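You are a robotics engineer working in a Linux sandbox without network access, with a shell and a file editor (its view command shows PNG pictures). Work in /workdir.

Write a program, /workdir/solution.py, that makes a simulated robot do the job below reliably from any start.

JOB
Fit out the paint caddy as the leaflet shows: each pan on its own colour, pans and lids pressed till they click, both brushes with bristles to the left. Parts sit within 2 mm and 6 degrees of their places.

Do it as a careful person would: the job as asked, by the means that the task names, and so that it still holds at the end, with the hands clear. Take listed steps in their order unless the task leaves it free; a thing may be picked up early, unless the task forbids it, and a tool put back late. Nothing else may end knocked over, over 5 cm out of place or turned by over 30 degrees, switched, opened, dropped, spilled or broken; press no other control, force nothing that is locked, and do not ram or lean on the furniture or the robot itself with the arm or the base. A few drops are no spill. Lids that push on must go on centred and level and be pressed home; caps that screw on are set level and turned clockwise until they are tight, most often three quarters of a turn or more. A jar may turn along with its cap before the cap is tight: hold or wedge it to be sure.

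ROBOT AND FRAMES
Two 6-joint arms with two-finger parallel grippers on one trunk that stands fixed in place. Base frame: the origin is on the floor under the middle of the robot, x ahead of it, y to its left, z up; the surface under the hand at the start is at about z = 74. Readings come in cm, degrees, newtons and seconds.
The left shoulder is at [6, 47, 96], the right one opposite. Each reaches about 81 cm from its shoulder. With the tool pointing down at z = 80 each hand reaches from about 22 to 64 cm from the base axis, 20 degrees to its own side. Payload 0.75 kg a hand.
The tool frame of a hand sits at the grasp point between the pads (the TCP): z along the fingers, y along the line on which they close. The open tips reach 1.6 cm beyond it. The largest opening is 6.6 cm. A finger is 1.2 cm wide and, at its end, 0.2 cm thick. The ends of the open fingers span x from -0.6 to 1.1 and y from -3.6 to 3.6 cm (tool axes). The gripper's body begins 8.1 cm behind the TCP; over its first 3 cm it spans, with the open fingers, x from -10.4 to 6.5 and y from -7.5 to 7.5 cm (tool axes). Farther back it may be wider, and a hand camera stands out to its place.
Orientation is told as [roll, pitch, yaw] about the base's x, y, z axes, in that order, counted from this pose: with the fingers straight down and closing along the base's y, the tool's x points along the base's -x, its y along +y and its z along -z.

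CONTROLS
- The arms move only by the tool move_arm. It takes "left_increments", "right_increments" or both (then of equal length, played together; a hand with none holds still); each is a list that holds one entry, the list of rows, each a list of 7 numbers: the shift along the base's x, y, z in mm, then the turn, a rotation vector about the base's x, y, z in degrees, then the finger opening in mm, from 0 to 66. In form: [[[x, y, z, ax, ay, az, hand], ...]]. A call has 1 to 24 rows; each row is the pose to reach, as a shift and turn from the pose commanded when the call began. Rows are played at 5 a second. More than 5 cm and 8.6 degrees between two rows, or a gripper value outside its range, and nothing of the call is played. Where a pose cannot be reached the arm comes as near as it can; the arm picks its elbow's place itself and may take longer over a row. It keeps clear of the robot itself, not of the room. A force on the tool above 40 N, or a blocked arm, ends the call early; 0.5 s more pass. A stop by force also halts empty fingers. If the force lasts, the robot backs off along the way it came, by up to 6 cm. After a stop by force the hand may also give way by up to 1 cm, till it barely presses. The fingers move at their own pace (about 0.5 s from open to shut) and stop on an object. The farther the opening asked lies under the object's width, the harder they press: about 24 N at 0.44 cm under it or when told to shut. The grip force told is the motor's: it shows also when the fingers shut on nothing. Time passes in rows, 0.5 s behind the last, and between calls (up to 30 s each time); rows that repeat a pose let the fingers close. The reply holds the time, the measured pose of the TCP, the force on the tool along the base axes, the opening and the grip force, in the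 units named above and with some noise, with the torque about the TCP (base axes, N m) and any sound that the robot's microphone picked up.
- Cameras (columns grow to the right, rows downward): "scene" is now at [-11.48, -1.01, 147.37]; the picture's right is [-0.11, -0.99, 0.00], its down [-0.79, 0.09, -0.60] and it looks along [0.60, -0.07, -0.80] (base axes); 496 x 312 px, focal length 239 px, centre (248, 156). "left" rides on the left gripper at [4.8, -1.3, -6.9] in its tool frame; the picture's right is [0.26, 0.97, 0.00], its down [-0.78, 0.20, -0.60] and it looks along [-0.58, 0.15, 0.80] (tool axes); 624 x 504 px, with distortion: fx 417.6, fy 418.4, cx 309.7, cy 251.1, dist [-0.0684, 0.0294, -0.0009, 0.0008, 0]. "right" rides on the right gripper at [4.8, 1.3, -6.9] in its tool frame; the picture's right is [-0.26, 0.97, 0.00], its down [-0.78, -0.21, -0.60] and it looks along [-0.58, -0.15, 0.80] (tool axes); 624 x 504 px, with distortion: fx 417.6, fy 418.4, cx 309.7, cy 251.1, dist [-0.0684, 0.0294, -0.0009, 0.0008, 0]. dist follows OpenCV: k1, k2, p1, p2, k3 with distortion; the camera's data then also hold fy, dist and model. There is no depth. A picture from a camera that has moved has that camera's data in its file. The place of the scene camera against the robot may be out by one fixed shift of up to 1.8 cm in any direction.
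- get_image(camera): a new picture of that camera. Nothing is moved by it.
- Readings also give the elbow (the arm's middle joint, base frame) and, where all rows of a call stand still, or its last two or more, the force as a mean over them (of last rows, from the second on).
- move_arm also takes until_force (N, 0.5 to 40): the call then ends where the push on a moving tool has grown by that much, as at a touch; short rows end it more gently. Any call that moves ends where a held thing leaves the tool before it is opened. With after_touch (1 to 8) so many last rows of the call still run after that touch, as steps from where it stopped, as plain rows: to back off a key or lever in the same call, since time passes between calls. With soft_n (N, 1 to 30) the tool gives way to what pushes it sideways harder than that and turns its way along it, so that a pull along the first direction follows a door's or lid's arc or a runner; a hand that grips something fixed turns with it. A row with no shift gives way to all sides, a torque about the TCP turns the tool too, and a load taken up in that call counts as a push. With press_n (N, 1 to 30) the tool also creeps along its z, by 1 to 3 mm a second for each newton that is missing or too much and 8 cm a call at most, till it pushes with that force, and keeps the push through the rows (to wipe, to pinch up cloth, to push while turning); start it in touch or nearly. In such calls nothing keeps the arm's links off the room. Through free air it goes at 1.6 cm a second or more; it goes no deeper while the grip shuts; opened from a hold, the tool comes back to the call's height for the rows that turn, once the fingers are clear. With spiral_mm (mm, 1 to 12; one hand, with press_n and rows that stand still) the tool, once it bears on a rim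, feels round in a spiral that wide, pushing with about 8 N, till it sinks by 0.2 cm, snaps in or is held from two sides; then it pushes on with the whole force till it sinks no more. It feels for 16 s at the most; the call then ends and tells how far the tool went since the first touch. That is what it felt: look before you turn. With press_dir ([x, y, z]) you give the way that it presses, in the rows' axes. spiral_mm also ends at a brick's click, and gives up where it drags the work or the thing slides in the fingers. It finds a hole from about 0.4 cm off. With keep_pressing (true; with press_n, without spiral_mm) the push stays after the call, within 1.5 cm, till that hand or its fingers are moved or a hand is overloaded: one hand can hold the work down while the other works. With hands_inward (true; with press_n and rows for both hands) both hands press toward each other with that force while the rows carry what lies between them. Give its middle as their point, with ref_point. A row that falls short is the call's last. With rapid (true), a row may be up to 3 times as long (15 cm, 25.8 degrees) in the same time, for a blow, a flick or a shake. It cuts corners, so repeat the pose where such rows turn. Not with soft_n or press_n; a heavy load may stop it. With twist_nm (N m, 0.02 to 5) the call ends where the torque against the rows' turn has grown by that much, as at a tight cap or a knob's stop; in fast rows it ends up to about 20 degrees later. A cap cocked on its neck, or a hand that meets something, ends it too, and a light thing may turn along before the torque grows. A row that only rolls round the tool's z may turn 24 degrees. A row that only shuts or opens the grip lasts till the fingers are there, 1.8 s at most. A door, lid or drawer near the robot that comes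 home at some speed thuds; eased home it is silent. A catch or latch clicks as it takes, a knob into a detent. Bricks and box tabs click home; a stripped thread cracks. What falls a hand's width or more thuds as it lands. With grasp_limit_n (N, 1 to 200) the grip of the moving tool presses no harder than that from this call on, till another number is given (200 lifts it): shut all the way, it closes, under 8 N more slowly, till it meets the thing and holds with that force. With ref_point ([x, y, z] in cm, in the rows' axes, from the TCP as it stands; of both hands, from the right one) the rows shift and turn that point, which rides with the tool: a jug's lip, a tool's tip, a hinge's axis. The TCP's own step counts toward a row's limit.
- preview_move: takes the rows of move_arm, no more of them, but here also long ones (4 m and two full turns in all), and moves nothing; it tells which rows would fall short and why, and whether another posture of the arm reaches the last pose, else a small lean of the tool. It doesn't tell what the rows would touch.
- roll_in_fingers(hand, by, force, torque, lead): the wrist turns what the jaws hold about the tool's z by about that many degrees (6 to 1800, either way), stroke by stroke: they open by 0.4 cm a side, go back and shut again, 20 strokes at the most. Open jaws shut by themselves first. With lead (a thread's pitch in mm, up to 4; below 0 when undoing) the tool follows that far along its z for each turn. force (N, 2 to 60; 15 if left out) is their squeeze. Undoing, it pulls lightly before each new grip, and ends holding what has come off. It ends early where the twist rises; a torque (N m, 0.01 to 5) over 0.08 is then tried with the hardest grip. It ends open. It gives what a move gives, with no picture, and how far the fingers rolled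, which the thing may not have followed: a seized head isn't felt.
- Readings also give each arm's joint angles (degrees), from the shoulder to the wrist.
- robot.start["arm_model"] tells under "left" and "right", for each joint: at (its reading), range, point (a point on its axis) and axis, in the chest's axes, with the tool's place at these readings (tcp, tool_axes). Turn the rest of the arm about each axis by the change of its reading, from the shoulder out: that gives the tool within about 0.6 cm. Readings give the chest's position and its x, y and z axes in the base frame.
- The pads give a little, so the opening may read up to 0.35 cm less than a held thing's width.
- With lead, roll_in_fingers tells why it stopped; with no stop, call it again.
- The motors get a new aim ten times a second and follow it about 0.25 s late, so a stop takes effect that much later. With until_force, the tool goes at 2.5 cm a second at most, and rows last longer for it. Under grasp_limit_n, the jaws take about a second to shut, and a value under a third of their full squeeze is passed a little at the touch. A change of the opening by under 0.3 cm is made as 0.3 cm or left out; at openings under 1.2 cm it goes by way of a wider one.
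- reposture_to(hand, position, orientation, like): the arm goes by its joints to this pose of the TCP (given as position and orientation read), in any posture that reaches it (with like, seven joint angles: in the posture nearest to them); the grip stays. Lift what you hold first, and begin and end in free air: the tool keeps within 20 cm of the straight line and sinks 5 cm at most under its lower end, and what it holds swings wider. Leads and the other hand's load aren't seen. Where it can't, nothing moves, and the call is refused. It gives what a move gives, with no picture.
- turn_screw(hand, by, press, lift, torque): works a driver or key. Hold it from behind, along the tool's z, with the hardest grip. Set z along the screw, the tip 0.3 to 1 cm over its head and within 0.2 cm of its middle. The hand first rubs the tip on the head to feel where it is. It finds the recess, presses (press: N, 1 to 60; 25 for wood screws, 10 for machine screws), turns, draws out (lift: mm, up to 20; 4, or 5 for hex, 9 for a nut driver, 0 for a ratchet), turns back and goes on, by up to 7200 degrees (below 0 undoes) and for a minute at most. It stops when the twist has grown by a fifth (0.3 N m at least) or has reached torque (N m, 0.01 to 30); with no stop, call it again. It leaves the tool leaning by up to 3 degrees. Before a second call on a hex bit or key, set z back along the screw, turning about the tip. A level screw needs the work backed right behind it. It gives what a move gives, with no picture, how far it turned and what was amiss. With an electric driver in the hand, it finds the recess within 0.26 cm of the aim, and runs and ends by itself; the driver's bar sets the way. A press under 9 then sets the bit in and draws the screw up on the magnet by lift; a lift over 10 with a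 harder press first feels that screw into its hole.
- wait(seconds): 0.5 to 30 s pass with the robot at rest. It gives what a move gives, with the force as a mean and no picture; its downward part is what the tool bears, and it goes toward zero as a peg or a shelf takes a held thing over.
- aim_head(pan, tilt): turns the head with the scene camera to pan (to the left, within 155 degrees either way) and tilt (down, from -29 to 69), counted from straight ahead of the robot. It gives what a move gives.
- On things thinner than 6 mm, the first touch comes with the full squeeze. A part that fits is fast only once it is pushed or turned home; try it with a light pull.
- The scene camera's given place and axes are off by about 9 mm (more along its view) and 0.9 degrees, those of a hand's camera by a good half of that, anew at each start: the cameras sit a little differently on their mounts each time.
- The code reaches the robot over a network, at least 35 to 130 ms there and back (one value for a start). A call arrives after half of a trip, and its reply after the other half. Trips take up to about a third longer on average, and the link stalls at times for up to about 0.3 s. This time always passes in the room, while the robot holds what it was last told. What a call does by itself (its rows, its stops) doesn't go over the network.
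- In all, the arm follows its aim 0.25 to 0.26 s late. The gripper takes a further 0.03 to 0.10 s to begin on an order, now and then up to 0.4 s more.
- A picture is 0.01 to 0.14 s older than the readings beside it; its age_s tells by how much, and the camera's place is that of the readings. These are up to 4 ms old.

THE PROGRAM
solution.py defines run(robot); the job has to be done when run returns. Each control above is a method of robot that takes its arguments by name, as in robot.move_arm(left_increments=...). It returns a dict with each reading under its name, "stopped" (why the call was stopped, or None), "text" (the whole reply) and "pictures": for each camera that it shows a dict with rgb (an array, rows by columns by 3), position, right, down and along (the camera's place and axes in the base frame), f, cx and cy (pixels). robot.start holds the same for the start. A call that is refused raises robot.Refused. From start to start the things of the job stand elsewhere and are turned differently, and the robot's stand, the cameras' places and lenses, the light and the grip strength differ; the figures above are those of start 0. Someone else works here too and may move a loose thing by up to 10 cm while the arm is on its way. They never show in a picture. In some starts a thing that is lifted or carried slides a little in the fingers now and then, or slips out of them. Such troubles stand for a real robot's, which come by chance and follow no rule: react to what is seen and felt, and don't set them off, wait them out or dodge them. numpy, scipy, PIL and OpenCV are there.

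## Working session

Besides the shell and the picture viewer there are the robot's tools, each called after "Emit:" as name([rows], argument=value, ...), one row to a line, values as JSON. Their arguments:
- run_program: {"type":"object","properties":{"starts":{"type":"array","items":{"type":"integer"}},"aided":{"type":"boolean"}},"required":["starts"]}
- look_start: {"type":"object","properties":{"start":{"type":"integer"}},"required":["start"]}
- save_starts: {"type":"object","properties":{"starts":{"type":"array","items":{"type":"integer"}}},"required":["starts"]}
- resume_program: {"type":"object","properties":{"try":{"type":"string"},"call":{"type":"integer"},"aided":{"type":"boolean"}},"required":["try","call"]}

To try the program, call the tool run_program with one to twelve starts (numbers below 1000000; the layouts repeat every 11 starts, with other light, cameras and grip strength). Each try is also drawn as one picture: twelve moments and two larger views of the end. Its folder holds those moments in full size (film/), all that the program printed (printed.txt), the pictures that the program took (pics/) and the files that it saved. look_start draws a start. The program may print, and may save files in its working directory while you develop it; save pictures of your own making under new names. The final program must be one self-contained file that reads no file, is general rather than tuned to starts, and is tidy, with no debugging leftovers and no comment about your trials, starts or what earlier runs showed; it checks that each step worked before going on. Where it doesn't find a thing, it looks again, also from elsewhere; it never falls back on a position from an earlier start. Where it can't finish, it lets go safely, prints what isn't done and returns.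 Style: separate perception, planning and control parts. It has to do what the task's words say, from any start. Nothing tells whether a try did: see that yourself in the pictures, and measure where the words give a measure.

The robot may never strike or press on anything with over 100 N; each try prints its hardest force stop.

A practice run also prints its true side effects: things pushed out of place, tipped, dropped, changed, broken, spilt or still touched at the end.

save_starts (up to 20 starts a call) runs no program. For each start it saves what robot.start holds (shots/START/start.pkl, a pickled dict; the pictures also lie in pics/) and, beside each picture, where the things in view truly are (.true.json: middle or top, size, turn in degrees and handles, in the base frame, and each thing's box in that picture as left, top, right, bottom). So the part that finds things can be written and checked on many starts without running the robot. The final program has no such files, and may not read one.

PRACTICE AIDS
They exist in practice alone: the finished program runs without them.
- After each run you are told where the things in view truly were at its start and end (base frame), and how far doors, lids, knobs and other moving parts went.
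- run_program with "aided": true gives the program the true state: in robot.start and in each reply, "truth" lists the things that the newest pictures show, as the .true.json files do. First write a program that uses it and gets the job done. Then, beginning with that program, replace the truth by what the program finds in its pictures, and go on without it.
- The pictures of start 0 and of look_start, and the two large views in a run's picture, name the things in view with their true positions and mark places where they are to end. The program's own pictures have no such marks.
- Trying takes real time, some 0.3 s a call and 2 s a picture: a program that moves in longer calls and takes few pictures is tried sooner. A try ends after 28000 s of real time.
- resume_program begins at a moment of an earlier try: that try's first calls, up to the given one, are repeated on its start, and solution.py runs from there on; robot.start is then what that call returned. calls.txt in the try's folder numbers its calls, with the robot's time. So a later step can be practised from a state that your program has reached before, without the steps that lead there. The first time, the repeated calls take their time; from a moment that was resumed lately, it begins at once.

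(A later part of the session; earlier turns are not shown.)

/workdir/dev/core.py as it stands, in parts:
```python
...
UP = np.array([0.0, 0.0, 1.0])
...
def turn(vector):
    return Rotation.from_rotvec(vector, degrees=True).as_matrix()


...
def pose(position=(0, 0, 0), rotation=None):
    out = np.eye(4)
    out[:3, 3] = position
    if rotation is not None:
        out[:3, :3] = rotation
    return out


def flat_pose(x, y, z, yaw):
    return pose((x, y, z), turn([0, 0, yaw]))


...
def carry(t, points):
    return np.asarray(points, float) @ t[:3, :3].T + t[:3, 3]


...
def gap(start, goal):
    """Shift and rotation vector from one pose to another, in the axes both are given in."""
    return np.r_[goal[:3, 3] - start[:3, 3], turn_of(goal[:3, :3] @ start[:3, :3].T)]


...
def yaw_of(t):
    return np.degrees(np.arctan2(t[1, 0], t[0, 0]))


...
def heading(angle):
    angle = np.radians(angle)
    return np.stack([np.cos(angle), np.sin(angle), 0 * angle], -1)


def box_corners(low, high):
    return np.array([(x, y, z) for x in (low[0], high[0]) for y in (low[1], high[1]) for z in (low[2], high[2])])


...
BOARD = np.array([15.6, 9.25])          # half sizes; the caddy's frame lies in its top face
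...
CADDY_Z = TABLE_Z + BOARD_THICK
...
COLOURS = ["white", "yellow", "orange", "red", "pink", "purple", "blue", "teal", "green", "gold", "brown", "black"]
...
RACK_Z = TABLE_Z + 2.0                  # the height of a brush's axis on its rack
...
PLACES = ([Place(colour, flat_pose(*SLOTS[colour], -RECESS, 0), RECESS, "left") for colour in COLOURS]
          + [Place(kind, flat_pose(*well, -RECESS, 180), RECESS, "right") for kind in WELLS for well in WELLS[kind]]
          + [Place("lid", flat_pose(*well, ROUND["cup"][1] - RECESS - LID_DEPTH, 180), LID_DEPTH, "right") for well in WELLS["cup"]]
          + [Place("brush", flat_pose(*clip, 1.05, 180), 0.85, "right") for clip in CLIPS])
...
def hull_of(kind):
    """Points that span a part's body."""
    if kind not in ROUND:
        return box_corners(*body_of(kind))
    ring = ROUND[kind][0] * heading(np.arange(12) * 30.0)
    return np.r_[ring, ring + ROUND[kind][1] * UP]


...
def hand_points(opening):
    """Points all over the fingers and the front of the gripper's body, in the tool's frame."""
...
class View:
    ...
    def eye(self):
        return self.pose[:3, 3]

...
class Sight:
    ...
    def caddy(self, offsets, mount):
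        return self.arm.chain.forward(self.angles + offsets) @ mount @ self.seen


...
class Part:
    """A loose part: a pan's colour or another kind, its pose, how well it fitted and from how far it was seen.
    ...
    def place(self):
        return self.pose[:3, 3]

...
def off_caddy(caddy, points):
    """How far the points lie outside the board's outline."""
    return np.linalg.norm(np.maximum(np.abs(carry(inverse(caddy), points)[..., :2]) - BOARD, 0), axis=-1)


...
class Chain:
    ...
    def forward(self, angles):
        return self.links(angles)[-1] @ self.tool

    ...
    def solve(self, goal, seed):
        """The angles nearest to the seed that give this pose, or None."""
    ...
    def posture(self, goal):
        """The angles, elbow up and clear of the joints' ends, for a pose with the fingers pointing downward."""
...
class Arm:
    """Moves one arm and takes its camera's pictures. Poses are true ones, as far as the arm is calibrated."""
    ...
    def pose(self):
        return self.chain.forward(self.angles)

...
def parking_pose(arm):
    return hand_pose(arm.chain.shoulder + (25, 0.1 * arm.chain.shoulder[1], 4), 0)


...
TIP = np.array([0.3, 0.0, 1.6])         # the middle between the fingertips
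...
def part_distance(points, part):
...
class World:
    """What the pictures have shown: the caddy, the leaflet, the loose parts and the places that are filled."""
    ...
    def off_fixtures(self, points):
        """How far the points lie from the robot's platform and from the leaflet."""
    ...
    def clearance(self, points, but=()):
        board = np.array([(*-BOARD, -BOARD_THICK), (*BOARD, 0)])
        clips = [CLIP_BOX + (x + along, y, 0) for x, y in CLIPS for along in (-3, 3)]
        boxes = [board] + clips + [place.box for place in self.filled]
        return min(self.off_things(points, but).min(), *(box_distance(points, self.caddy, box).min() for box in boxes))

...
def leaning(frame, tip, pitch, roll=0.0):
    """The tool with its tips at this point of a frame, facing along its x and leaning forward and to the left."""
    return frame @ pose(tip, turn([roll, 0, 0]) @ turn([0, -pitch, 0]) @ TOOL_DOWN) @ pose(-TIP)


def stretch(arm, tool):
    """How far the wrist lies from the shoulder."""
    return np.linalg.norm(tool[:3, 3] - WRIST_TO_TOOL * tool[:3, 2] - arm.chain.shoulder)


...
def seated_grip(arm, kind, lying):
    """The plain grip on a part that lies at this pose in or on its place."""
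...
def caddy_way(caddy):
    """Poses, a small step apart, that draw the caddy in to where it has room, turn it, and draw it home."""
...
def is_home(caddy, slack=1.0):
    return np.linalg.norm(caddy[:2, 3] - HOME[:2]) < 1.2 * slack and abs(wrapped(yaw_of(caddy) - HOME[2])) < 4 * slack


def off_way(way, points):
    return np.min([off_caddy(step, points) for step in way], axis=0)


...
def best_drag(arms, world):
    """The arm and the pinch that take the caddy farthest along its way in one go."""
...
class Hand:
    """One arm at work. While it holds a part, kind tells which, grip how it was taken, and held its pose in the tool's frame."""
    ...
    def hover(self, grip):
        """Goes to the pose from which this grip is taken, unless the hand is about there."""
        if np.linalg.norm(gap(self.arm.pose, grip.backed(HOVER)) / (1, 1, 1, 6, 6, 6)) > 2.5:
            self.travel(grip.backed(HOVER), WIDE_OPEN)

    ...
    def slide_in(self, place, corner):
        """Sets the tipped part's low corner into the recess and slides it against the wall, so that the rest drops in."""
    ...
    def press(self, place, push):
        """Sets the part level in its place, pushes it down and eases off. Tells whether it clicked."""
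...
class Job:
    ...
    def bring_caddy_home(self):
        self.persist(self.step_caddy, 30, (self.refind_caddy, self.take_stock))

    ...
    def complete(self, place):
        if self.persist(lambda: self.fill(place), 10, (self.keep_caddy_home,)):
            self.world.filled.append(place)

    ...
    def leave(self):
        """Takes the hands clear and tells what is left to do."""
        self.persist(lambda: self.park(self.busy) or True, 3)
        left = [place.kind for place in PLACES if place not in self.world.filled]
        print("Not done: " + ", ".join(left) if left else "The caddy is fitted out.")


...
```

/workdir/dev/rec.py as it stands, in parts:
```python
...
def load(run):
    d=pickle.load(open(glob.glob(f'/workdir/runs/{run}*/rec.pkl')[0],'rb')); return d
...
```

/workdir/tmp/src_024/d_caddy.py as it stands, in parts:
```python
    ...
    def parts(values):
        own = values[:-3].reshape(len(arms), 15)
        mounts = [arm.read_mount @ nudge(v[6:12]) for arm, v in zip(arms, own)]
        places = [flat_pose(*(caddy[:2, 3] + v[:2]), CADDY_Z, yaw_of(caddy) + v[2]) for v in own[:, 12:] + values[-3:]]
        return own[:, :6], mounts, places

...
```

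View /workdir/tmp/a.png

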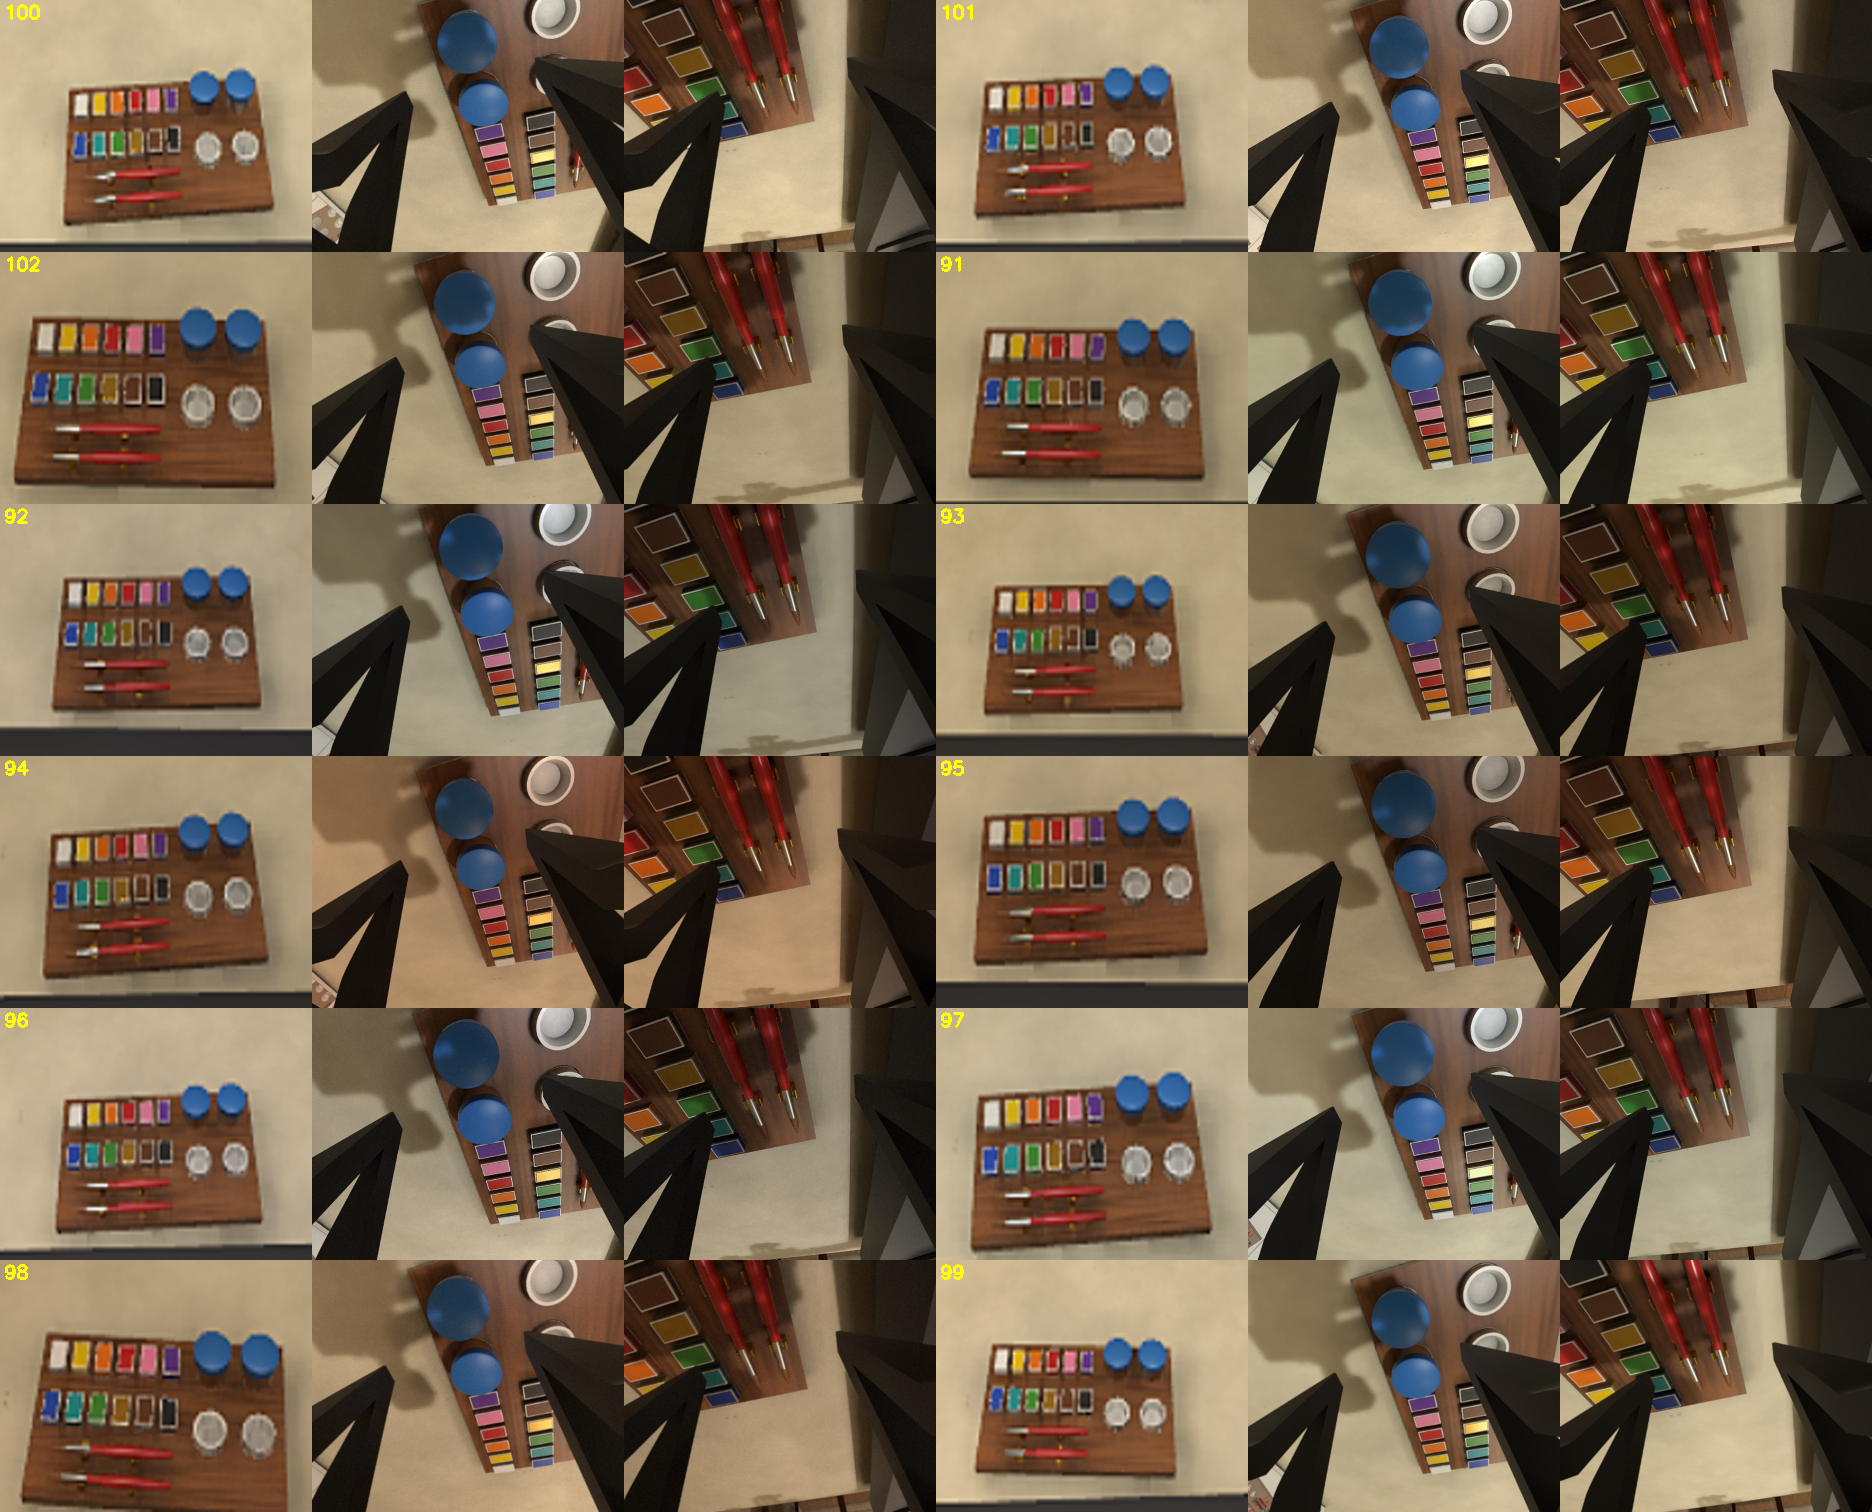

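```bash
cd /workdir; ls tmp | head -120; cat > tmp/lay.py <<'E'
import sys,warnings; sys.path.insert(0,'/workdir/dev'); warnings.simplefilter('ignore')
from rec import *
LAY={}
for d in sorted(glob.glob('/workdir/runs/032_start*')):
    st=int(d.split('start')[1]); n,job=pickle.load(open(d+'/ck_stock.pkl','rb')); LAY[st%11]=job
if __name__=='__main__':
    for k in sorted(LAY):
        w=LAY[k].world; print(k,'caddy',w.caddy[:2,3],round(yaw_of(w.caddy)),'leaflet',w.leaflet[:2,3],round(yaw_of(w.leaflet),1),len(w.parts), 'shoulder',LAY[k].hands['left'].arm.chain.shoulder)
    for kind in COLOURS+['dish','cup','lid','brush']:
        P=np.array([p.place[:2]-0*j.world.leaflet[:2,3] for j in LAY.values() for p in j.world.parts if p.kind==kind])
        Q=np.array([p.place[:2]-j.world.leaflet[:2,3] for j in LAY.values() for p in j.world.parts if p.kind==kind])
        print(kind,len(P),'abs',P.mean(0),P.std(0),P.min(0),P.max(0),'rel',Q.mean(0),Q.std(0),Q.min(0),Q.max(0))
    for k in sorted(LAY):
        w=LAY[k].world; ps=[p for p in w.parts if p.kind!='brush']; X=np.array([p.place[:2] for p in ps]); D=np.linalg.norm(X[:,None]-X,axis=2)+np.eye(len(X))*99
        sh=[h.arm.chain.shoulder[:2] for h in LAY[k].hands.values()]
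        b=[p for p in w.parts if p.kind=='brush']; 
        print(k,'min dist',np.sort(D.min(1))[:6:2],'off caddy',np.sort([off_caddy(w.caddy,p.place) for p in w.parts])[:2],'off leaflet',np.sort([w.off_fixtures(p.place)+1 for p in w.parts])[:2],'max reach',np.sort([min(np.linalg.norm(p.place[:2]-s) for s in sh) for p in w.parts])[-3:], 'off brush',np.sort([min(part_distance(p.place+UP,q) for q in b) for p in ps])[:2],[round(yaw_of(q.pose)) for q in b])
E
python3 tmp/lay.py
```

```text
a.png
an1.py
an10.py
an11.py
an12.py
an13.py
an14.py
an15.py
an16.py
an17.py
an18.py
an19.py
an2.py
an20.py
an21.py
an22.py
an3.py
an4.py
an5.py
an6.py
an7.py
an8.py
an9.py
b.png
c_008_start9_left.pkl
c_008_start9_right.pkl
c_009_start9_left.pkl
calib.pkl
calib.py
clipviews.pkl
cols.npy
e1.py
e2.py
e3.py
e4.py
e5.py
ends.py
g1.py
g2.py
g3.py
g4.py
g5.py
id.npz
leaf.py
m0.png
m1.png
meas.py
mont.py
o1.txt
o2.txt
poses9.pkl
r1.py
rows.pkl
s_008_start9_left.pkl
s_008_start9_right.pkl
s_009_start9_left.pkl
seq.py
solution_026.py
solution_029.py
solution_033.py
src_024
src_027
src_028
t.py
t1.py
t10.py
t2.py
t3.py
t4.py
t5.py
t6.py
t7.py
t8.py
t9.py
tickets
u1.py
u10.py
u11.py
u12.py
u13.py
u14.py
u15.py
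u2.py
u3.py
u4.py
u5.py
u6.py
u7.py
u8.py
u9.py
unused.py
v1.py
v2.py
v3.py
v4.py
v5.py
w1.py
w10.py
w11.py
w2.py
w3.py
w4.py
w5.py
w6.py
w7.py
w8.py
w9.py
world13.pkl
world15.pkl
world16.pkl
world17.pkl
world18.pkl
world19.pkl
world20.pkl
world21.pkl
world22.pkl
world23.pkl
world25.pkl
0 caddy [48.05 -3.73] -96 leaflet [70.18  6.38] -1.0 20 shoulder [ 5.97 46.98 96.  ]
1 caddy [47.63 -4.2 ] -83 leaflet [72.25  0.17] 0.9 20 shoulder [ 6. 47. 96.]
2 caddy [56.3   8.18] -88 leaflet [74.88  9.97] -2.3 20 shoulder [ 5.99 47.01 96.  ]
3 caddy [45.8  10.81] 35 leaflet [71.52 15.44] 2.2 20 shoulder [ 6.01 46.99 96.  ]
4 caddy [55.37  6.64] -145 leaflet [77.77 11.06] 3.1 20 shoulder [ 6.02 47.   95.98]
5 caddy [47.62  2.33] -1 leaflet [68.45  8.52] -2.0 20 shoulder [ 6.   46.98 96.  ]
6 caddy [55.61  0.45] -7 leaflet [77.21  4.91] -2.0 20 shoulder [ 5.99 47.02 95.99]
7 caddy [54.91 -8.64] 91 leaflet [77.1  -5.69] 1.2 20 shoulder [ 5.99 47.01 96.  ]
8 caddy [60.84  1.24] -89 leaflet [76.06  9.73] 2.1 20 shoulder [ 6.   47.01 95.99]
9 caddy [44.44 -6.31] 5 leaflet [69.48  5.68] 4.2 20 shoulder [ 6.   47.   96.01]
10 caddy [51.88 -1.82] -2 leaflet [74.14  1.82] 0.0 20 shoulder [ 5.97 46.99 96.01]
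white 11 abs [49.94 42.85] [3.21 8.39] [44.76 31.24] [55.35 59.92] rel [-23.61  36.67] [4.37 7.58] [-32.46  22.72] [-16.17  48.87]
yellow 11 abs [35.15 31.47] [6.13 4.25] [21.17 23.55] [44.8  41.13] rel [-38.4   25.29] [4.74 5.47] [-47.29  15.03] [-32.3   34.09]
orange 11 abs [59.66 28.41] [6.61 6.85] [44.9  16.83] [68.74 40.51] rel [-13.89  22.23] [5.66 6.67] [-23.55   8.31] [-2.78 30.7 ]
red 11 abs [52.27 19.53] [4.83 7.62] [44.3   9.16] [60.09 34.06] rel [-21.28  13.35] [4.24 5.63] [-29.19   3.48] [-14.08  19.97]
pink 11 abs [59.4  42.03] [7.   5.57] [47.21 32.89] [72.83 53.06] rel [-14.15  35.85] [7.74 3.83] [-30.56  28.82] [ 1.31 43.09]
purple 11 abs [38.37 18.63] [6.25 6.75] [27.53  7.72] [49.82 30.64] rel [-35.18  12.45] [6.28 5.45] [-44.51  -0.8 ] [-19.65  19.12]
blue 11 abs [53.15 25.83] [6.38 6.25] [40.82 16.74] [63.56 36.69] rel [-20.4   19.65] [5.87 5.29] [-28.66  11.05] [-6.62 27.48]
teal 11 abs [65.55 34.65] [7.58 6.49] [51.45 25.4 ] [74.64 45.47] rel [-8.   28.47] [5.77 3.79] [-17.    21.25] [ 0.5  34.53]
green 11 abs [43.28 24.73] [5.42 6.52] [35.56 15.37] [53.33 35.94] rel [-30.27  18.55] [5.44 4.09] [-37.56  12.45] [-19.69  22.76]
gold 11 abs [63.18 21.48] [4.37 7.57] [54.84  8.51] [69.74 37.01] rel [-10.36  15.3 ] [4.36 4.21] [-19.3    7.07] [-5.59 21.58]
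brown 11 abs [42.72 42.48] [4.39 6.14] [36.98 30.91] [51.57 51.93] rel [-30.83  36.29] [5.42 7.49] [-40.79  22.38] [-23.31  44.22]
black 11 abs [49.4  32.64] [7.68 7.71] [36.14 19.93] [60.91 46.57] rel [-24.15  26.45] [7.92 4.28] [-38.    19.76] [-11.9   32.64]
dish 22 abs [ 50.86 -34.77] [14.31 10.47] [ 29.21 -54.32] [ 76.43 -12.39] rel [-22.68 -40.95] [13.87  8.88] [-44.92 -55.34] [  2.29 -22.36]
cup 22 abs [ 48.61 -23.44] [11.27 13.52] [ 32.76 -47.31] [70.04  9.46] rel [-24.94 -29.62] [10.85 13.99] [-44.34 -52.99] [-6.4  -0.51]
lid 22 abs [ 44.71 -25.27] [9.98 8.84] [ 22.95 -46.01] [ 60.84 -10.3 ] rel [-28.84 -31.45] [9.86 7.06] [-51.18 -48.51] [-13.41 -20.09]
brush 22 abs [ 68.66 -28.32] [3.99 6.75] [ 61.   -37.28] [ 76.42 -14.33] rel [ -4.89 -34.5 ] [5.06 4.57] [-16.1  -43.46] [  4.2  -29.76]
0 min dist [6.4  6.6  6.87] off caddy [4.9  5.89] off leaflet [6.89 7.31] max reach [66.14 67.85 72.08] off brush [11.21 19.42] [93, 93]
1 min dist [4.86 6.56 6.74] off caddy [6.99 7.42] off leaflet [5.43 6.93] max reach [66.96 69.29 72.52] off brush [6.86 9.93] [113, 112]
2 min dist [5.57 6.15 7.11] off caddy [5.3 6.2] off leaflet [6.28 9.03] max reach [63.38 66.36 66.37] off brush [4.73 8.24] [103, 104]
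3 min dist [5.44 5.73 6.03] off caddy [7.72 8.5 ] off leaflet [4.54 6.91] max reach [66.82 70.23 72.71] off brush [11.53 12.81] [60, 60]
4 min dist [6.36 6.68 6.84] off caddy [3.76 7.42] off leaflet [11.14 12.02] max reach [67.69 68.15 71.6 ] off brush [3.07 3.19] [85, 86]
5 min dist [5.36 5.45 6.15] off caddy [4.58 5.2 ] off leaflet [5.17 9.36] max reach [61.21 65.64 66.99] off brush [ 5.39 12.5 ] [95, 95]
6 min dist [6.02 6.49 7.63] off caddy [8.58 8.68] off leaflet [ 8.  11.4] max reach [68.9  69.18 73.09] off brush [3.32 5.56] [88, 88]
7 min dist [5.23 5.44 6.98] off caddy [5.43 5.6 ] off leaflet [ 7.43 14.16] max reach [66.56 68.16 68.94] off brush [ 6.46 10.45] [87, 87]
8 min dist [4.87 5.85 6.49] off caddy [4.4  5.51] off leaflet [ 8.53 11.49] max reach [64.5  65.81 70.13] off brush [ 6.72 14.99] [92, 92]
9 min dist [6.75 7.14 7.15] off caddy [5.03 6.17] off leaflet [5.83 5.84] max reach [63.02 63.37 64.01] off brush [ 9.15 19.11] [67, 67]
10 min dist [6.   6.14 6.42] off caddy [6.06 7.41] off leaflet [5.65 6.41] max reach [67.71 71.12 71.39] off brush [6.42 6.59] [100, 100]
```

```bash
cd /workdir; cat > tmp/mock.py <<'E'
"""planner only: made-up layouts, perfect arms and perception"""
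import sys,io,contextlib,traceback; sys.path.insert(0,'/workdir/tmp')
from lay import *
from multiprocessing import Pool
REL={}
for j in LAY.values():
    for p in j.world.parts: REL.setdefault(p.kind,[]).append(p.place[:2]-j.world.leaflet[:2,3])
SH=[h.arm.chain.shoulder[:2] for h in LAY[0].hands.values()]
def layout(seed,REACH=74.0):
    r=np.random.default_rng(seed); w=World()
    w.leaflet=flat_pose(r.uniform(67,79),r.uniform(-8,16),74,r.uniform(-4,4)); o=w.leaflet[:2,3]
    while True:
        w.caddy=flat_pose(*(o+(r.uniform(-27,-14),r.uniform(-13,-1))),CADDY_Z,r.choice([-90,-90,0,r.uniform(-180,180),r.uniform(-180,180)])+r.uniform(-7,7))
        if w.off_fixtures(carry(w.caddy,box_corners((*-BOARD,0),(*BOARD,0)))).min()>2: break
    def ok(p):
        return (off_caddy(w.caddy,p.place)>3.7 and w.off_fixtures(p.place)>3.3 and min(np.linalg.norm(p.place[:2]-s) for s in SH)<REACH and p.place[0]>21 and -58<p.place[1]<61
            and all(part_distance(p.place+UP,q)>3 if q.kind=='brush' else np.linalg.norm(p.place-q.place)>4.8 for q in w.parts))
    for _ in range(1000):
        c=o+(r.uniform(-15,3),r.uniform(-44,-29)); a=r.uniform(55,120); side=heading(a+90)[:2]*2.2
        b=[Part('brush',flat_pose(*(c+s*side),RACK_Z,a)) for s in (1,-1)]
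        if all(ok(q) and ok(Part('cup',q.pose@pose((7,0,0)))) for q in b): break
    else: return layout(seed+100000)
    w.parts+=b
    for kind in COLOURS+['dish','dish','cup','cup','lid','lid']:
        for _ in range(1000):
            p=Part(kind,flat_pose(*(o+REL[kind][r.integers(len(REL[kind]))]+r.normal(0,3.5,2)),74,r.uniform(-180,180)))
            if ok(p): w.parts.append(p); break
        else: return layout(seed+100000)
    return w
STATE={}
def follow(s,path,opening=None,loads=None,point=None):
    s.opening=s.opening if opening is None else opening
    hand=STATE['job'].hands[s.side]; w=hand.world
    if not hand.kind and STATE['mode']!='drag': s.width=s.opening
    if STATE['mode']=='travel':
        pts=hand_points(s.opening)
        if hand.kind: pts=np.r_[pts,carry(hand.held,hull_of(hand.kind))]
        prev=s.angles
        for a in path:
            for f in (.5,1):
                P=carry(s.chain.forward(prev+(a-prev)*f),pts); c=w.clearance(P,STATE['but']); l=w.off_fixtures(P).min()+w.leaflet_margin
                if c<=0.0 and c>-.9 and l<0.3 or l<=0.0 or (c==0): STATE['hits'].append((STATE['what'],round(c,2),round(l,2)))
            prev=a
    s.read_angles=path[-1]-s.offsets; STATE['rows']+=len(path)
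Arm.follow=follow
def set_opening(s,o): s.opening=o; s.width=o+1.0 if STATE['closing'] else o
Arm.set_opening=set_opening
def wrap(cls,name,**st):
    f=getattr(cls,name)
    def g(s,*a,**k):
        old={x:STATE[x] for x in st}; STATE.update(st)
        try: return f(s,*a,**k)
        finally: STATE.update(old)
    setattr(cls,name,g)
wrap(Hand,'travel',mode='travel'); wrap(Hand,'take',closing=True); wrap(Hand,'let_go',closing=False)
_drag=Hand.drag
def drag(s,pinch):
    w=s.world; a=w.caddy; STATE.update(closing=True,mode='drag')
    try: _drag(s,pinch)
    finally: STATE.update(closing=False,mode='')
    way=caddy_way(a); k=int(np.argmin([np.linalg.norm(gap(x,w.caddy)) for x in way]))
    for p in w.parts:
        d=off_way(way[:k+1],p.place if p.kind!='brush' else carry(p.pose,[(7,0,0),(-7,0,0),(0,0,0)])).min()
        if d<(2.0 if p.kind!='brush' else 2.4): STATE['hits'].append(('swept '+p.kind,round(d,1),0))
    STATE['drags']+=1
Hand.drag=drag
Hand.sight=lambda s: None
Hand.watch=lambda s,e=None: None
def enter(s,place,corner): s.slide_in(place,corner); s.press(place,5); s.arm.sounds='snap'; return True
Hand.enter=enter
Hand.find_in=lambda s,place: (s.hover(seated_grip(s.arm,place.kind,s.world.caddy@place.pose)),np.eye(4))[1]
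Job.refind_caddy=lambda s: None
def close_look(s,hand,part): return part
Job.close_look=close_look
_forget=World.forget
_mr=Job.make_room
def make_room(s,part):
    _mr(s,part); STATE['rooms'].append(part.kind)
    if part not in s.world.parts: s.world.parts.append(part)
Job.make_room=make_room
Job.take_stock=lambda s,k=None: True
_pick=Job.pick
def pick(s,side,part,final):
    STATE['what']=f'{part.kind} {final}'; STATE['picks']+=1; return _pick(s,side,part,final)
Job.pick=pick
class R: start={'t':0}
def one(seed):
    job=copy.deepcopy(LAY[seed%11]); w=layout(seed); job.world=w; job.robot=R; start=copy.deepcopy(w)
    for h in job.hands.values(): h.world=w; h.arm.read_angles=h.arm.chain.posture(parking_pose(h.arm))-h.arm.offsets
    STATE.update(job=job,mode='',closing=False,hits=[],rows=0,drags=0,picks=0,but=(),what='',rooms=[])
    out=io.StringIO()
    with contextlib.redirect_stdout(out):
        try:
            job.bring_caddy_home()
            if not is_home(w.caddy): print('caddy not home',w.caddy[:2,3],yaw_of(w.caddy))
            for place in PLACES:
                if place.base is None or place.base in w.filled: job.complete(place)
            job.leave()
        except Exception: print(traceback.format_exc())
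    text=out.getvalue().strip(); lines=list(dict.fromkeys(text.split('\n')))
    return seed,lines,list(dict.fromkeys(STATE['hits'])),STATE['picks'],STATE['drags'],STATE['rooms'],[(p.kind,p.place[:2].round(1).tolist(),round(yaw_of(p.pose)),round(float(w.off_fixtures(p.place)),1),round(min(np.linalg.norm(p.place[:2]-s) for s in SH),1)) for p in w.parts]
if __name__=='__main__':
    seeds=range(int(sys.argv[1]),int(sys.argv[2])) if len(sys.argv)==3 else list(map(int,sys.argv[2:]))
    bad=0; picks=[]
    with Pool(2) as p:
        for seed,lines,hits,n,drags,rooms,left in p.imap(one,seeds):
            picks.append(n); bad+='The caddy is fitted out.' not in lines
            if lines!=['The caddy is fitted out.'] or hits or rooms or n>36 or drags>5: print(seed,lines,hits[:4],'picks',n,'drags',drags,rooms[:3],left,flush=True)
    print('bad',bad,'of',len(picks),'picks',np.mean(picks))
E
time timeout 560 python3 tmp/mock.py 0 60 2>&1 | cut -c1-420
```

```text
4 ['Giving up: no cup can be taken where it lies', 'Not done: cup, lid'] [] picks 25 drags 1 ['cup', 'cup', 'cup'] [('lid', [59.5, -24.6], 113, 21.7, np.float64(58.0)), ('cup', [71.8, -13.1], 70, 7.7, np.float64(74.0))]
9 ['Trying again: the right arm cannot reach [45.5 -3.5 83.8]', 'The caddy is fitted out.'] [] picks 29 drags 1 [] []
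12 ['Giving up: no cup can be taken where it lies', 'Not done: cup, lid'] [] picks 22 drags 1 ['cup', 'cup', 'cup'] [('lid', [27.0, -21.0], 21, 10.0, np.float64(33.4)), ('cup', [60.1, 10.4], 151, 8.7, np.float64(65.3))]
13 ['Giving up: no gold can be taken where it lies', 'Not done: gold'] [] picks 25 drags 2 ['gold', 'gold', 'gold'] [('gold', [71.1, 17.2], 21, 6.0, np.float64(71.6))]
14 ['Trying again: the caddy is out of reach', 'caddy not home [61.15 -4.64] -90.45963744524808', 'Trying again: the left arm cannot reach [67.3  8.3 79.8]', 'Trying again: the left arm cannot reach [67.2  8.3 85.8]', 'Trying again: the left arm cannot reach [67.3  5.4 79.8]', 'Trying again: the left arm cannot reach [67.2  5.4 85.8]', 'Trying again: the left arm cannot reach [67.3  2.5 79.8]', 'Trying again: the lef
19 ['Giving up: no cup can be taken where it lies', 'Not done: cup, lid'] [] picks 22 drags 1 ['cup', 'cup', 'cup'] [('lid', [61.8, -33.9], -57, 27.8, np.float64(57.3)), ('cup', [61.8, 10.8], -114, 9.2, np.float64(66.5))]
28 ['Giving up: no orange can be taken where it lies', 'Not done: orange'] [] picks 23 drags 1 ['orange', 'orange', 'orange'] [('orange', [79.3, 39.6], 166, 5.3, np.float64(73.7))]
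31 ['Trying again: the caddy is out of reach', 'caddy not home [ 56.98 -11.25] -159.0217249431933', 'Trying again: the left arm cannot reach [ 71.3 -12.2  79.7]', 'Trying again: the left arm cannot reach [ 71.2 -12.1  85.8]', 'Trying again: the left arm cannot reach [ 68.6 -13.3  79.7]', 'Trying again: the left arm cannot reach [ 68.5 -13.2  85.8]', 'Giving up: no orange can be taken where it lies', 'Trying again: th
37 ['Giving up: no dish can be taken where it lies', 'Not done: dish'] [] picks 24 drags 1 ['dish', 'dish', 'dish'] [('dish', [75.0, -24.2], -78, 10.1, np.float64(72.7))]
42 ['Giving up: no teal can be taken where it lies', 'Not done: teal'] [] picks 25 drags 2 ['teal', 'teal', 'teal'] [('teal', [77.6, 31.6], -177, 7.9, np.float64(73.2))]
50 ['Giving up: no teal can be taken where it lies', 'Not done: teal'] [] picks 22 drags 1 ['teal', 'teal', 'teal'] [('teal', [78.4, 41.6], -58, 8.6, np.float64(72.7))]
51 ['Giving up: no gold can be taken where it lies', 'Not done: gold'] [] picks 23 drags 1 ['gold', 'gold', 'gold'] [('gold', [72.0, 16.9], -163, 6.9, np.float64(72.6))]
55 ['Giving up: no cup can be taken where it lies', 'Not done: cup, lid'] [] picks 21 drags 1 ['cup', 'cup', 'cup'] [('lid', [62.4, -16.7], 87, 16.3, np.float64(64.0)), ('cup', [67.4, -6.4], 88, 8.8, np.float64(73.6))]
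56 ['Giving up: no teal can be taken where it lies', 'Not done: teal'] [] picks 30 drags 1 ['teal', 'teal', 'teal'] [('teal', [75.0, 22.7], -6, 8.2, np.float64(73.2))]
real	9m20.021s
user	0m0.546s
sys	0m0.096s
```

```bash
cd /workdir; sed -n '/^def finger_hulls/,$p' src/b_shapes.py; cat > tmp/reach.py <<'E'
import sys; sys.path.insert(0,'/workdir/tmp')
from lay import *
arm=LAY[0].hands['left'].arm; ch=arm.chain
print(ch.limits, ch.points, ch.zero, ch.axes, 'mount',arm.mount[:3,3])
def free(goal):
    a=ch.solve(goal,[0,60,50,0,30,0]); return a
pts=hand_points(5.0)
for flip in (0,180):
  for lean in (20,30,38,44,50,55,60,65,70):
    for h in (0.7,1.3,3.0):
        best=None;ok=None
        for R in np.arange(55,82,0.1):
            tool=leaning(flat_pose(6+R,47,74,0),(0,0,h),lean)
            if flip: tool=tool@pose(TIP,turn([0,0,170]))@pose(-TIP)
            a=free(tool)
            if a is None: break
            if a[1]<ch.limits[1,1]-1 and a[2]>22: best=(round(R,1),a,round(stretch(arm,tool),1),carry(tool,pts[pts[:,2]<-3])[:,2].min().round(1)-74)
            if ch.posture(tool) is not None and stretch(arm,tool)<59.6: ok=round(R,1)
        if not flip: print(lean,h,ok,best)
E
python3 tmp/reach.py
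```

```text
def finger_hulls(opening):
    """Convex bodies, in the tool's frame, that hold the fingers."""
    blade = [(x, y, 1.6) for x in (-0.1, 0.9) for y in (0, 0.2)] + \
            [(x, y, -4.6) for x in (-1.35, 2.45) for y in (0, 1.75)]
    root = box_corners((-1.35, 0.05, -6.0), (2.75, 2.0, -4.6))
    return [(np.array(body) + (0, opening / 2, 0)) * (1, side, 1) for side in (-1, 1) for body in (blade, root)]


def hand_points(opening):
    """Points all over the fingers and the front of the gripper's body, in the tool's frame."""
    points = [grid((-1.95, 0), (8.45, 7.5), z, (9, 8)) for z in (-8.1, -11.1)] + [grid((4.8, 0), (1.7, 3.0), -6.0, (2, 4))]
    for z in (1.6, 1.0, 0.3, -0.5, -1.5, -2.5, -3.5, -4.6, -6.0):
        back, front, thick = (np.interp(z, (-4.6, 1.6), ends) for ends in ((-1.35, -0.15), (2.45, 0.9), (1.75, 0.2)))
        points += [grid(((back + front) / 2, side * (opening + thick) / 2), ((front - back) / 2, thick / 2), z, (3, 2))
                   for side in (-1, 1)]
    return np.concatenate(points)


[[-175.  175.]
 [-104.   70.]
 [   2.  178.]
 [-175.  175.]
 [-105.  126.]
 [-175.  175.]] [[  5.97  46.98  91.19]
 [  5.97  46.98  96.  ]
 [ 14.84  35.64 122.98]
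 [ 27.12  19.91 121.6 ]
 [ 33.26  12.05 120.9 ]
 [ 33.16  12.19 110.43]] [52.03 16.86 77.12 -0.02 86.99 51.84] [[ 0.    0.   -1.  ]
 [ 0.79  0.62  0.  ]
 [ 0.79  0.62  0.  ]
 [-0.61  0.79  0.07]
 [ 0.79  0.62  0.  ]
 [ 0.01 -0.01  1.  ]] mount [ 5.43 -1.72 -7.44]
20 0.7 66.5 (np.float64(66.5), array([ 0.01, 68.66, 33.45,  0.01, 57.93, -0.07]), np.float64(59.4), np.float64(4.900000000000006))
20 1.3 66.6 (np.float64(66.6), array([ 0.01, 68.55, 32.51,  0.01, 58.98, -0.07]), np.float64(59.5), np.float64(5.5))
20 3.0 66.6 (np.float64(66.9), array([ 0.01, 68.66, 28.99,  0.01, 62.39, -0.06]), np.float64(59.8), np.float64(7.200000000000003))
30 0.7 69.6 (np.float64(69.6), array([ 0.01, 68.85, 36.1 ,  0.01, 45.09, -0.07]), np.float64(59.1), np.float64(4.200000000000003))
30 1.3 69.7 (np.float64(69.7), array([ 0.01, 68.61, 35.41,  0.01, 46.03, -0.07]), np.float64(59.2), np.float64(4.799999999999997))
30 3.0 70.1 (np.float64(70.1), array([ 0.01, 68.75, 31.79,  0.01, 49.5 , -0.07]), np.float64(59.6), np.float64(6.5))
38 0.7 None None
38 1.3 71.8 (np.float64(71.8), array([ 0.01, 68.78, 38.33,  0.02, 34.93, -0.08]), np.float64(58.9), np.float64(3.5))
38 3.0 72.3 (np.float64(72.3), array([ 0.01, 68.92, 34.68,  0.02, 38.45, -0.07]), np.float64(59.3), np.float64(5.200000000000003))
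44 0.7 None (np.float64(61.5), array([ 0.01, 47.03, 89.19, -5.07, -0.18,  5.01]), np.float64(47.1), np.float64(1.9000000000000057))
44 1.3 None (np.float64(61.1), array([ 0.01, 45.68, 90.58, -4.34, -0.22,  4.28]), np.float64(46.6), np.float64(2.5))
44 3.0 None (np.float64(59.9), array([ 0.01, 41.78, 94.49, -4.19, -0.23,  4.13]), np.float64(45.3), np.float64(4.200000000000003))
50 0.7 None (np.float64(67.2), array([ 0.01, 55.23, 75.12, -3.09, -0.3 ,  3.03]), np.float64(51.4), np.float64(0.7999999999999972))
50 1.3 None (np.float64(67.0), array([ 0.01, 54.1 , 76.11, -5.55, -0.17,  5.49]), np.float64(51.1), np.float64(1.4000000000000057))
50 3.0 None (np.float64(66.1), array([ 0.01, 50.46, 79.85, -3.55, -0.27,  3.49]), np.float64(50.0), np.float64(3.0999999999999943))
55 0.7 None (np.float64(71.3), array([ 0.01, 62.37, 62.89, -4.41, -0.22,  4.35]), np.float64(54.5), np.float64(0.0))
55 1.3 None (np.float64(71.1), array([ 0.01, 61.16, 64.13, -3.75, -0.25,  3.69]), np.float64(54.2), np.float64(0.5999999999999943))
55 3.0 None (np.float64(70.5), array([ 0.01, 57.78, 67.53, -3.64, -0.26,  3.58]), np.float64(53.4), np.float64(2.299999999999997))
60 0.7 None (np.float64(74.3), array([ 0.01, 68.86, 52.28, -0.87, -1.1 ,  0.81]), np.float64(56.7), np.float64(-0.9000000000000057))
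60 1.3 None (np.float64(74.5), array([ 0.01, 68.48, 51.79, -4.34, -0.22,  4.28]), np.float64(56.8), np.float64(-0.29999999999999716))
60 3.0 None (np.float64(74.1), array([ 0.01, 65.13, 55.25, -2.9 , -0.33,  2.84]), np.float64(56.1), np.float64(1.4000000000000057))
65 0.7 None (np.float64(74.1), array([ 0.01, 68.83, 56.13, -0.1 , -9.92,  0.05]), np.float64(56.0), np.float64(-1.7000000000000028))
65 1.3 None (np.float64(74.5), array([ 0.01, 68.81, 54.79, -0.12, -8.56,  0.06]), np.float64(56.2), np.float64(-1.0999999999999943))
65 3.0 None (np.float64(75.6), array([ 0.01, 68.94, 50.7 , -0.22, -4.59,  0.16]), np.float64(57.0), np.float64(0.5999999999999943))
70 0.7 None (np.float64(73.6), array([  0.01,  68.94,  60.01,  -0.06, -18.91,   0.  ]), np.float64(55.1), np.float64(-2.5))
70 1.3 None (np.float64(74.0), array([  0.01,  68.8 ,  58.88,  -0.06, -17.64,   0.01]), np.float64(55.4), np.float64(-1.9000000000000057))
70 3.0 None (np.float64(75.3), array([  0.01,  68.98,  54.48,  -0.08, -13.42,   0.02]), np.float64(56.3), np.float64(-0.20000000000000284))
```

```bash
cd /workdir; cat > tmp/cad.py <<'E'
import sys; sys.path.insert(0,'/workdir/tmp')
from lay import *
from multiprocessing import Pool
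arms=[h.arm for h in LAY[0].hands.values()]
def one(a):
    x,y=a; row=''
    for yaw in range(-180,180,15):
        w=World(); w.caddy=flat_pose(x,y,CADDY_Z,yaw); far=carry(w.caddy,box_corners((*-BOARD,0),(*BOARD,0)))[:,0].max()
        w.leaflet=flat_pose(max(far+4,x+15),y+6,74,0)
        d=best_drag(arms,w); row+='-' if d is None else d[0].side[0]
    return f'{x} {y:4d} {row}'
with Pool(2) as p: print('\n'.join(p.map(one,[(x,y) for x in (52,55,58,61,64) for y in (-12,-6,0,6,12)])))
E
time python3 tmp/cad.py; grep -h "take .* skew [12][15]" runs/03[12]*/trace.txt | cut -c1-80 | sort -k5 | head -60
```

```text
52  -12 rrrrrrrrrrrrrrrrrrrrrrrr
52   -6 rr--lrrrrrrrrrrrrrrrrrrr
52    0 rllllllrlrrrlllllllrrrrr
52    6 lllllllllllllllllllrrrrr
52   12 lllllllllllllllllllllrll
55  -12 rr--rrrrrrrrrrrrrrrrrrrr
55   -6 r----lrrrrrrrrrrrrrrrrrr
55    0 r-llllllrrrrllllllrrrrrr
55    6 lllllllllllllllllllrrrrr
55   12 lllllllllllllllllllrr--l
58  -12 r----rrrrrrrrrrrrrrrrrrr
58   -6 r------rrrrrrrrrrrrrrrrr
58    0 ----lllll-rrlllllrrrrrrr
58    6 --lllllllllllllllllrrrr-
58   12 lllllllllllllllllllrl---
61  -12 ------rrrrrrrrrrrrrrrrrr
61   -6 --------rrrrrrrrrrrrrrrr
61    0 -----lll---llllllrrrrrr-
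61    6 ---llllllllllllllllrr---
61   12 -lllllllllllllllllll----
64  -12 -------rrrrrrrrrrrrrrrrr
64   -6 ----------rrrr--rrrrrrr-
64    0 ------------lllllrrrrr--
64    6 -----llll--lllllll-r----
64   12 ---lllllllllllllllll----
[243] take teal w3.53 lean 34 skew 21 off [-0.22  0.   -0.14]
[250] take teal w1.9 lean 44 skew 21 off [0.05 0.   0.05]
real	0m19.107s
user	0m36.926s
sys	0m0.138s
```

```bash
cd /workdir; cp -r src tmp/src_033; sed -n '/^class Place/,/^class Edges/p' src/b_shapes.py | head -60; grep -n "PINCH_\|pinch" src/*.py | cut -c1-170
```

```text
class Place:
    """Where a part belongs: its pose in the caddy's frame, how deep it goes in, and the arm that puts it there."""
    kind: str
    pose: np.ndarray
    depth: float
    side: str

    @property
    def buried(self):
        return RECESS + 0.1 if self.pose[2, 3] < 0 else -1.0

    @property
    def clicks(self):
        return self.kind in COLOURS or self.kind == "lid"

    @property
    def base(self):
        """The place of the part that this one sits on, if any."""
        return next((other for other in PLACES if self.kind == "lid" and other.kind == "cup"
                     and np.allclose(other.pose[:2, 3], self.pose[:2, 3])), None)

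    @property
    def box(self):
        return np.sort(carry(self.pose, body_of(self.kind)), axis=0) + [[-0.08], [0.08]]


PLACES = ([Place(colour, flat_pose(*SLOTS[colour], -RECESS, 0), RECESS, "left") for colour in COLOURS]
          + [Place(kind, flat_pose(*well, -RECESS, 180), RECESS, "right") for kind in WELLS for well in WELLS[kind]]
          + [Place("lid", flat_pose(*well, ROUND["cup"][1] - RECESS - LID_DEPTH, 180), LID_DEPTH, "right") for well in WELLS["cup"]]
          + [Place("brush", flat_pose(*clip, 1.05, 180), 0.85, "right") for clip in CLIPS])


def body_of(kind):
    """The lowest and the highest corner of the box round a part, in its own frame."""
    if kind == "brush":
        return np.array([(-7.5, -0.55, -0.55), (7.5, 0.55, 0.55)])
    half, height = ((ROUND[kind][0],) * 2, ROUND[kind][1]) if kind in ROUND else (PAN, PAN_HEIGHT)
    return np.array([(-half[0], -half[1], 0), (*half, height)])


def hull_of(kind):
    """Points that span a part's body."""
    if kind not in ROUND:
        return box_corners(*body_of(kind))
    ring = ROUND[kind][0] * heading(np.arange(12) * 30.0)
    return np.r_[ring, ring + ROUND[kind][1] * UP]


def tone(colour):
    return np.log(np.asarray(PALETTE[colour] if isinstance(colour, str) else colour, np.float32) + DARK_LEVEL)


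@dataclass
class Edges:
src/h_plan.py:256:def pinches(filled):
src/h_plan.py:267:def drag_path(arm, world, pinch, way):
src/h_plan.py:268:    """The arm's joint angles for as much of the way as it can follow with this pinch."""
src/h_plan.py:271:        angles = arm.chain.posture(step @ pinch) if stretch(arm, step @ pinch) < 59.2 else None
src/h_plan.py:272:        if angles is None or (path and np.abs(angles - path[-1]).max() > 30) or world.off_things(carry(step @ pinch, hand)).min() < 0.5:
src/h_plan.py:279:    """The arm and the pinch that take the caddy farthest along its way in one go."""
src/h_plan.py:283:        for pinch, cost in pinches(world.filled):
src/h_plan.py:284:            steps = next((k for k, step in enumerate(way) if stretch(arm, step @ pinch) > 59.2), len(way))
src/h_plan.py:285:            rated.append((cost - steps, steps, arm, pinch))
src/h_plan.py:287:    for bound, most, arm, pinch in sorted(rated, key=lambda item: item[0]):
src/h_plan.py:290:        path = drag_path(arm, world, pinch, way)
src/h_plan.py:291:        if len(path) > 2 and arm.reaches(world.caddy @ pinch @ pose((0, 0, -HOVER))):
src/h_plan.py:293:            best = min(best, (cost, (arm, pinch)), key=lambda item: item[0])
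src/i_hand.py:5:PINCH_WIDTH = 3.72
src/i_hand.py:6:PINCH_OPENING = 5.6
src/i_hand.py:79:    def drag(self, pinch):
src/i_hand.py:82:        grip = world.caddy @ pinch
src/i_hand.py:83:        arm.move(shifted(grip, 1.2 * UP), stride=2.5, opening=PINCH_OPENING)
src/i_hand.py:86:        arm.set_opening(PINCH_WIDTH - 1.0)
src/i_hand.py:88:        pinch, tips = square, carry(square, TIP)
src/i_hand.py:90:            if abs(width - PINCH_WIDTH) > 0.4:
src/i_hand.py:94:                path = drag_path(arm, world, pinch, way)
src/i_hand.py:95:                if len(path) < 3 or is_home(world.caddy, 0.6) or not width - 0.2 < arm.width < PINCH_OPENING - 0.5:
src/i_hand.py:99:                    arm.follow(path + path[-1:], None, np.r_[loads, loads[-1:]], inverse(pinch)[:3, 3])
src/i_hand.py:102:                    pinch = pose(tips, turn([0, 0, lag])) @ pose(-tips) @ square
src/i_hand.py:103:                    world.caddy = levelled(arm.pose @ inverse(pinch))
src/i_hand.py:106:            self.let_go(PINCH_OPENING)
src/j_job.py:215:        arm, pinch = drag
src/j_job.py:217:        hand.travel(world.caddy @ pinch @ pose((0, 0, -HOVER)), WIDE_OPEN)
src/j_job.py:219:        hand.drag(pinch)
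```

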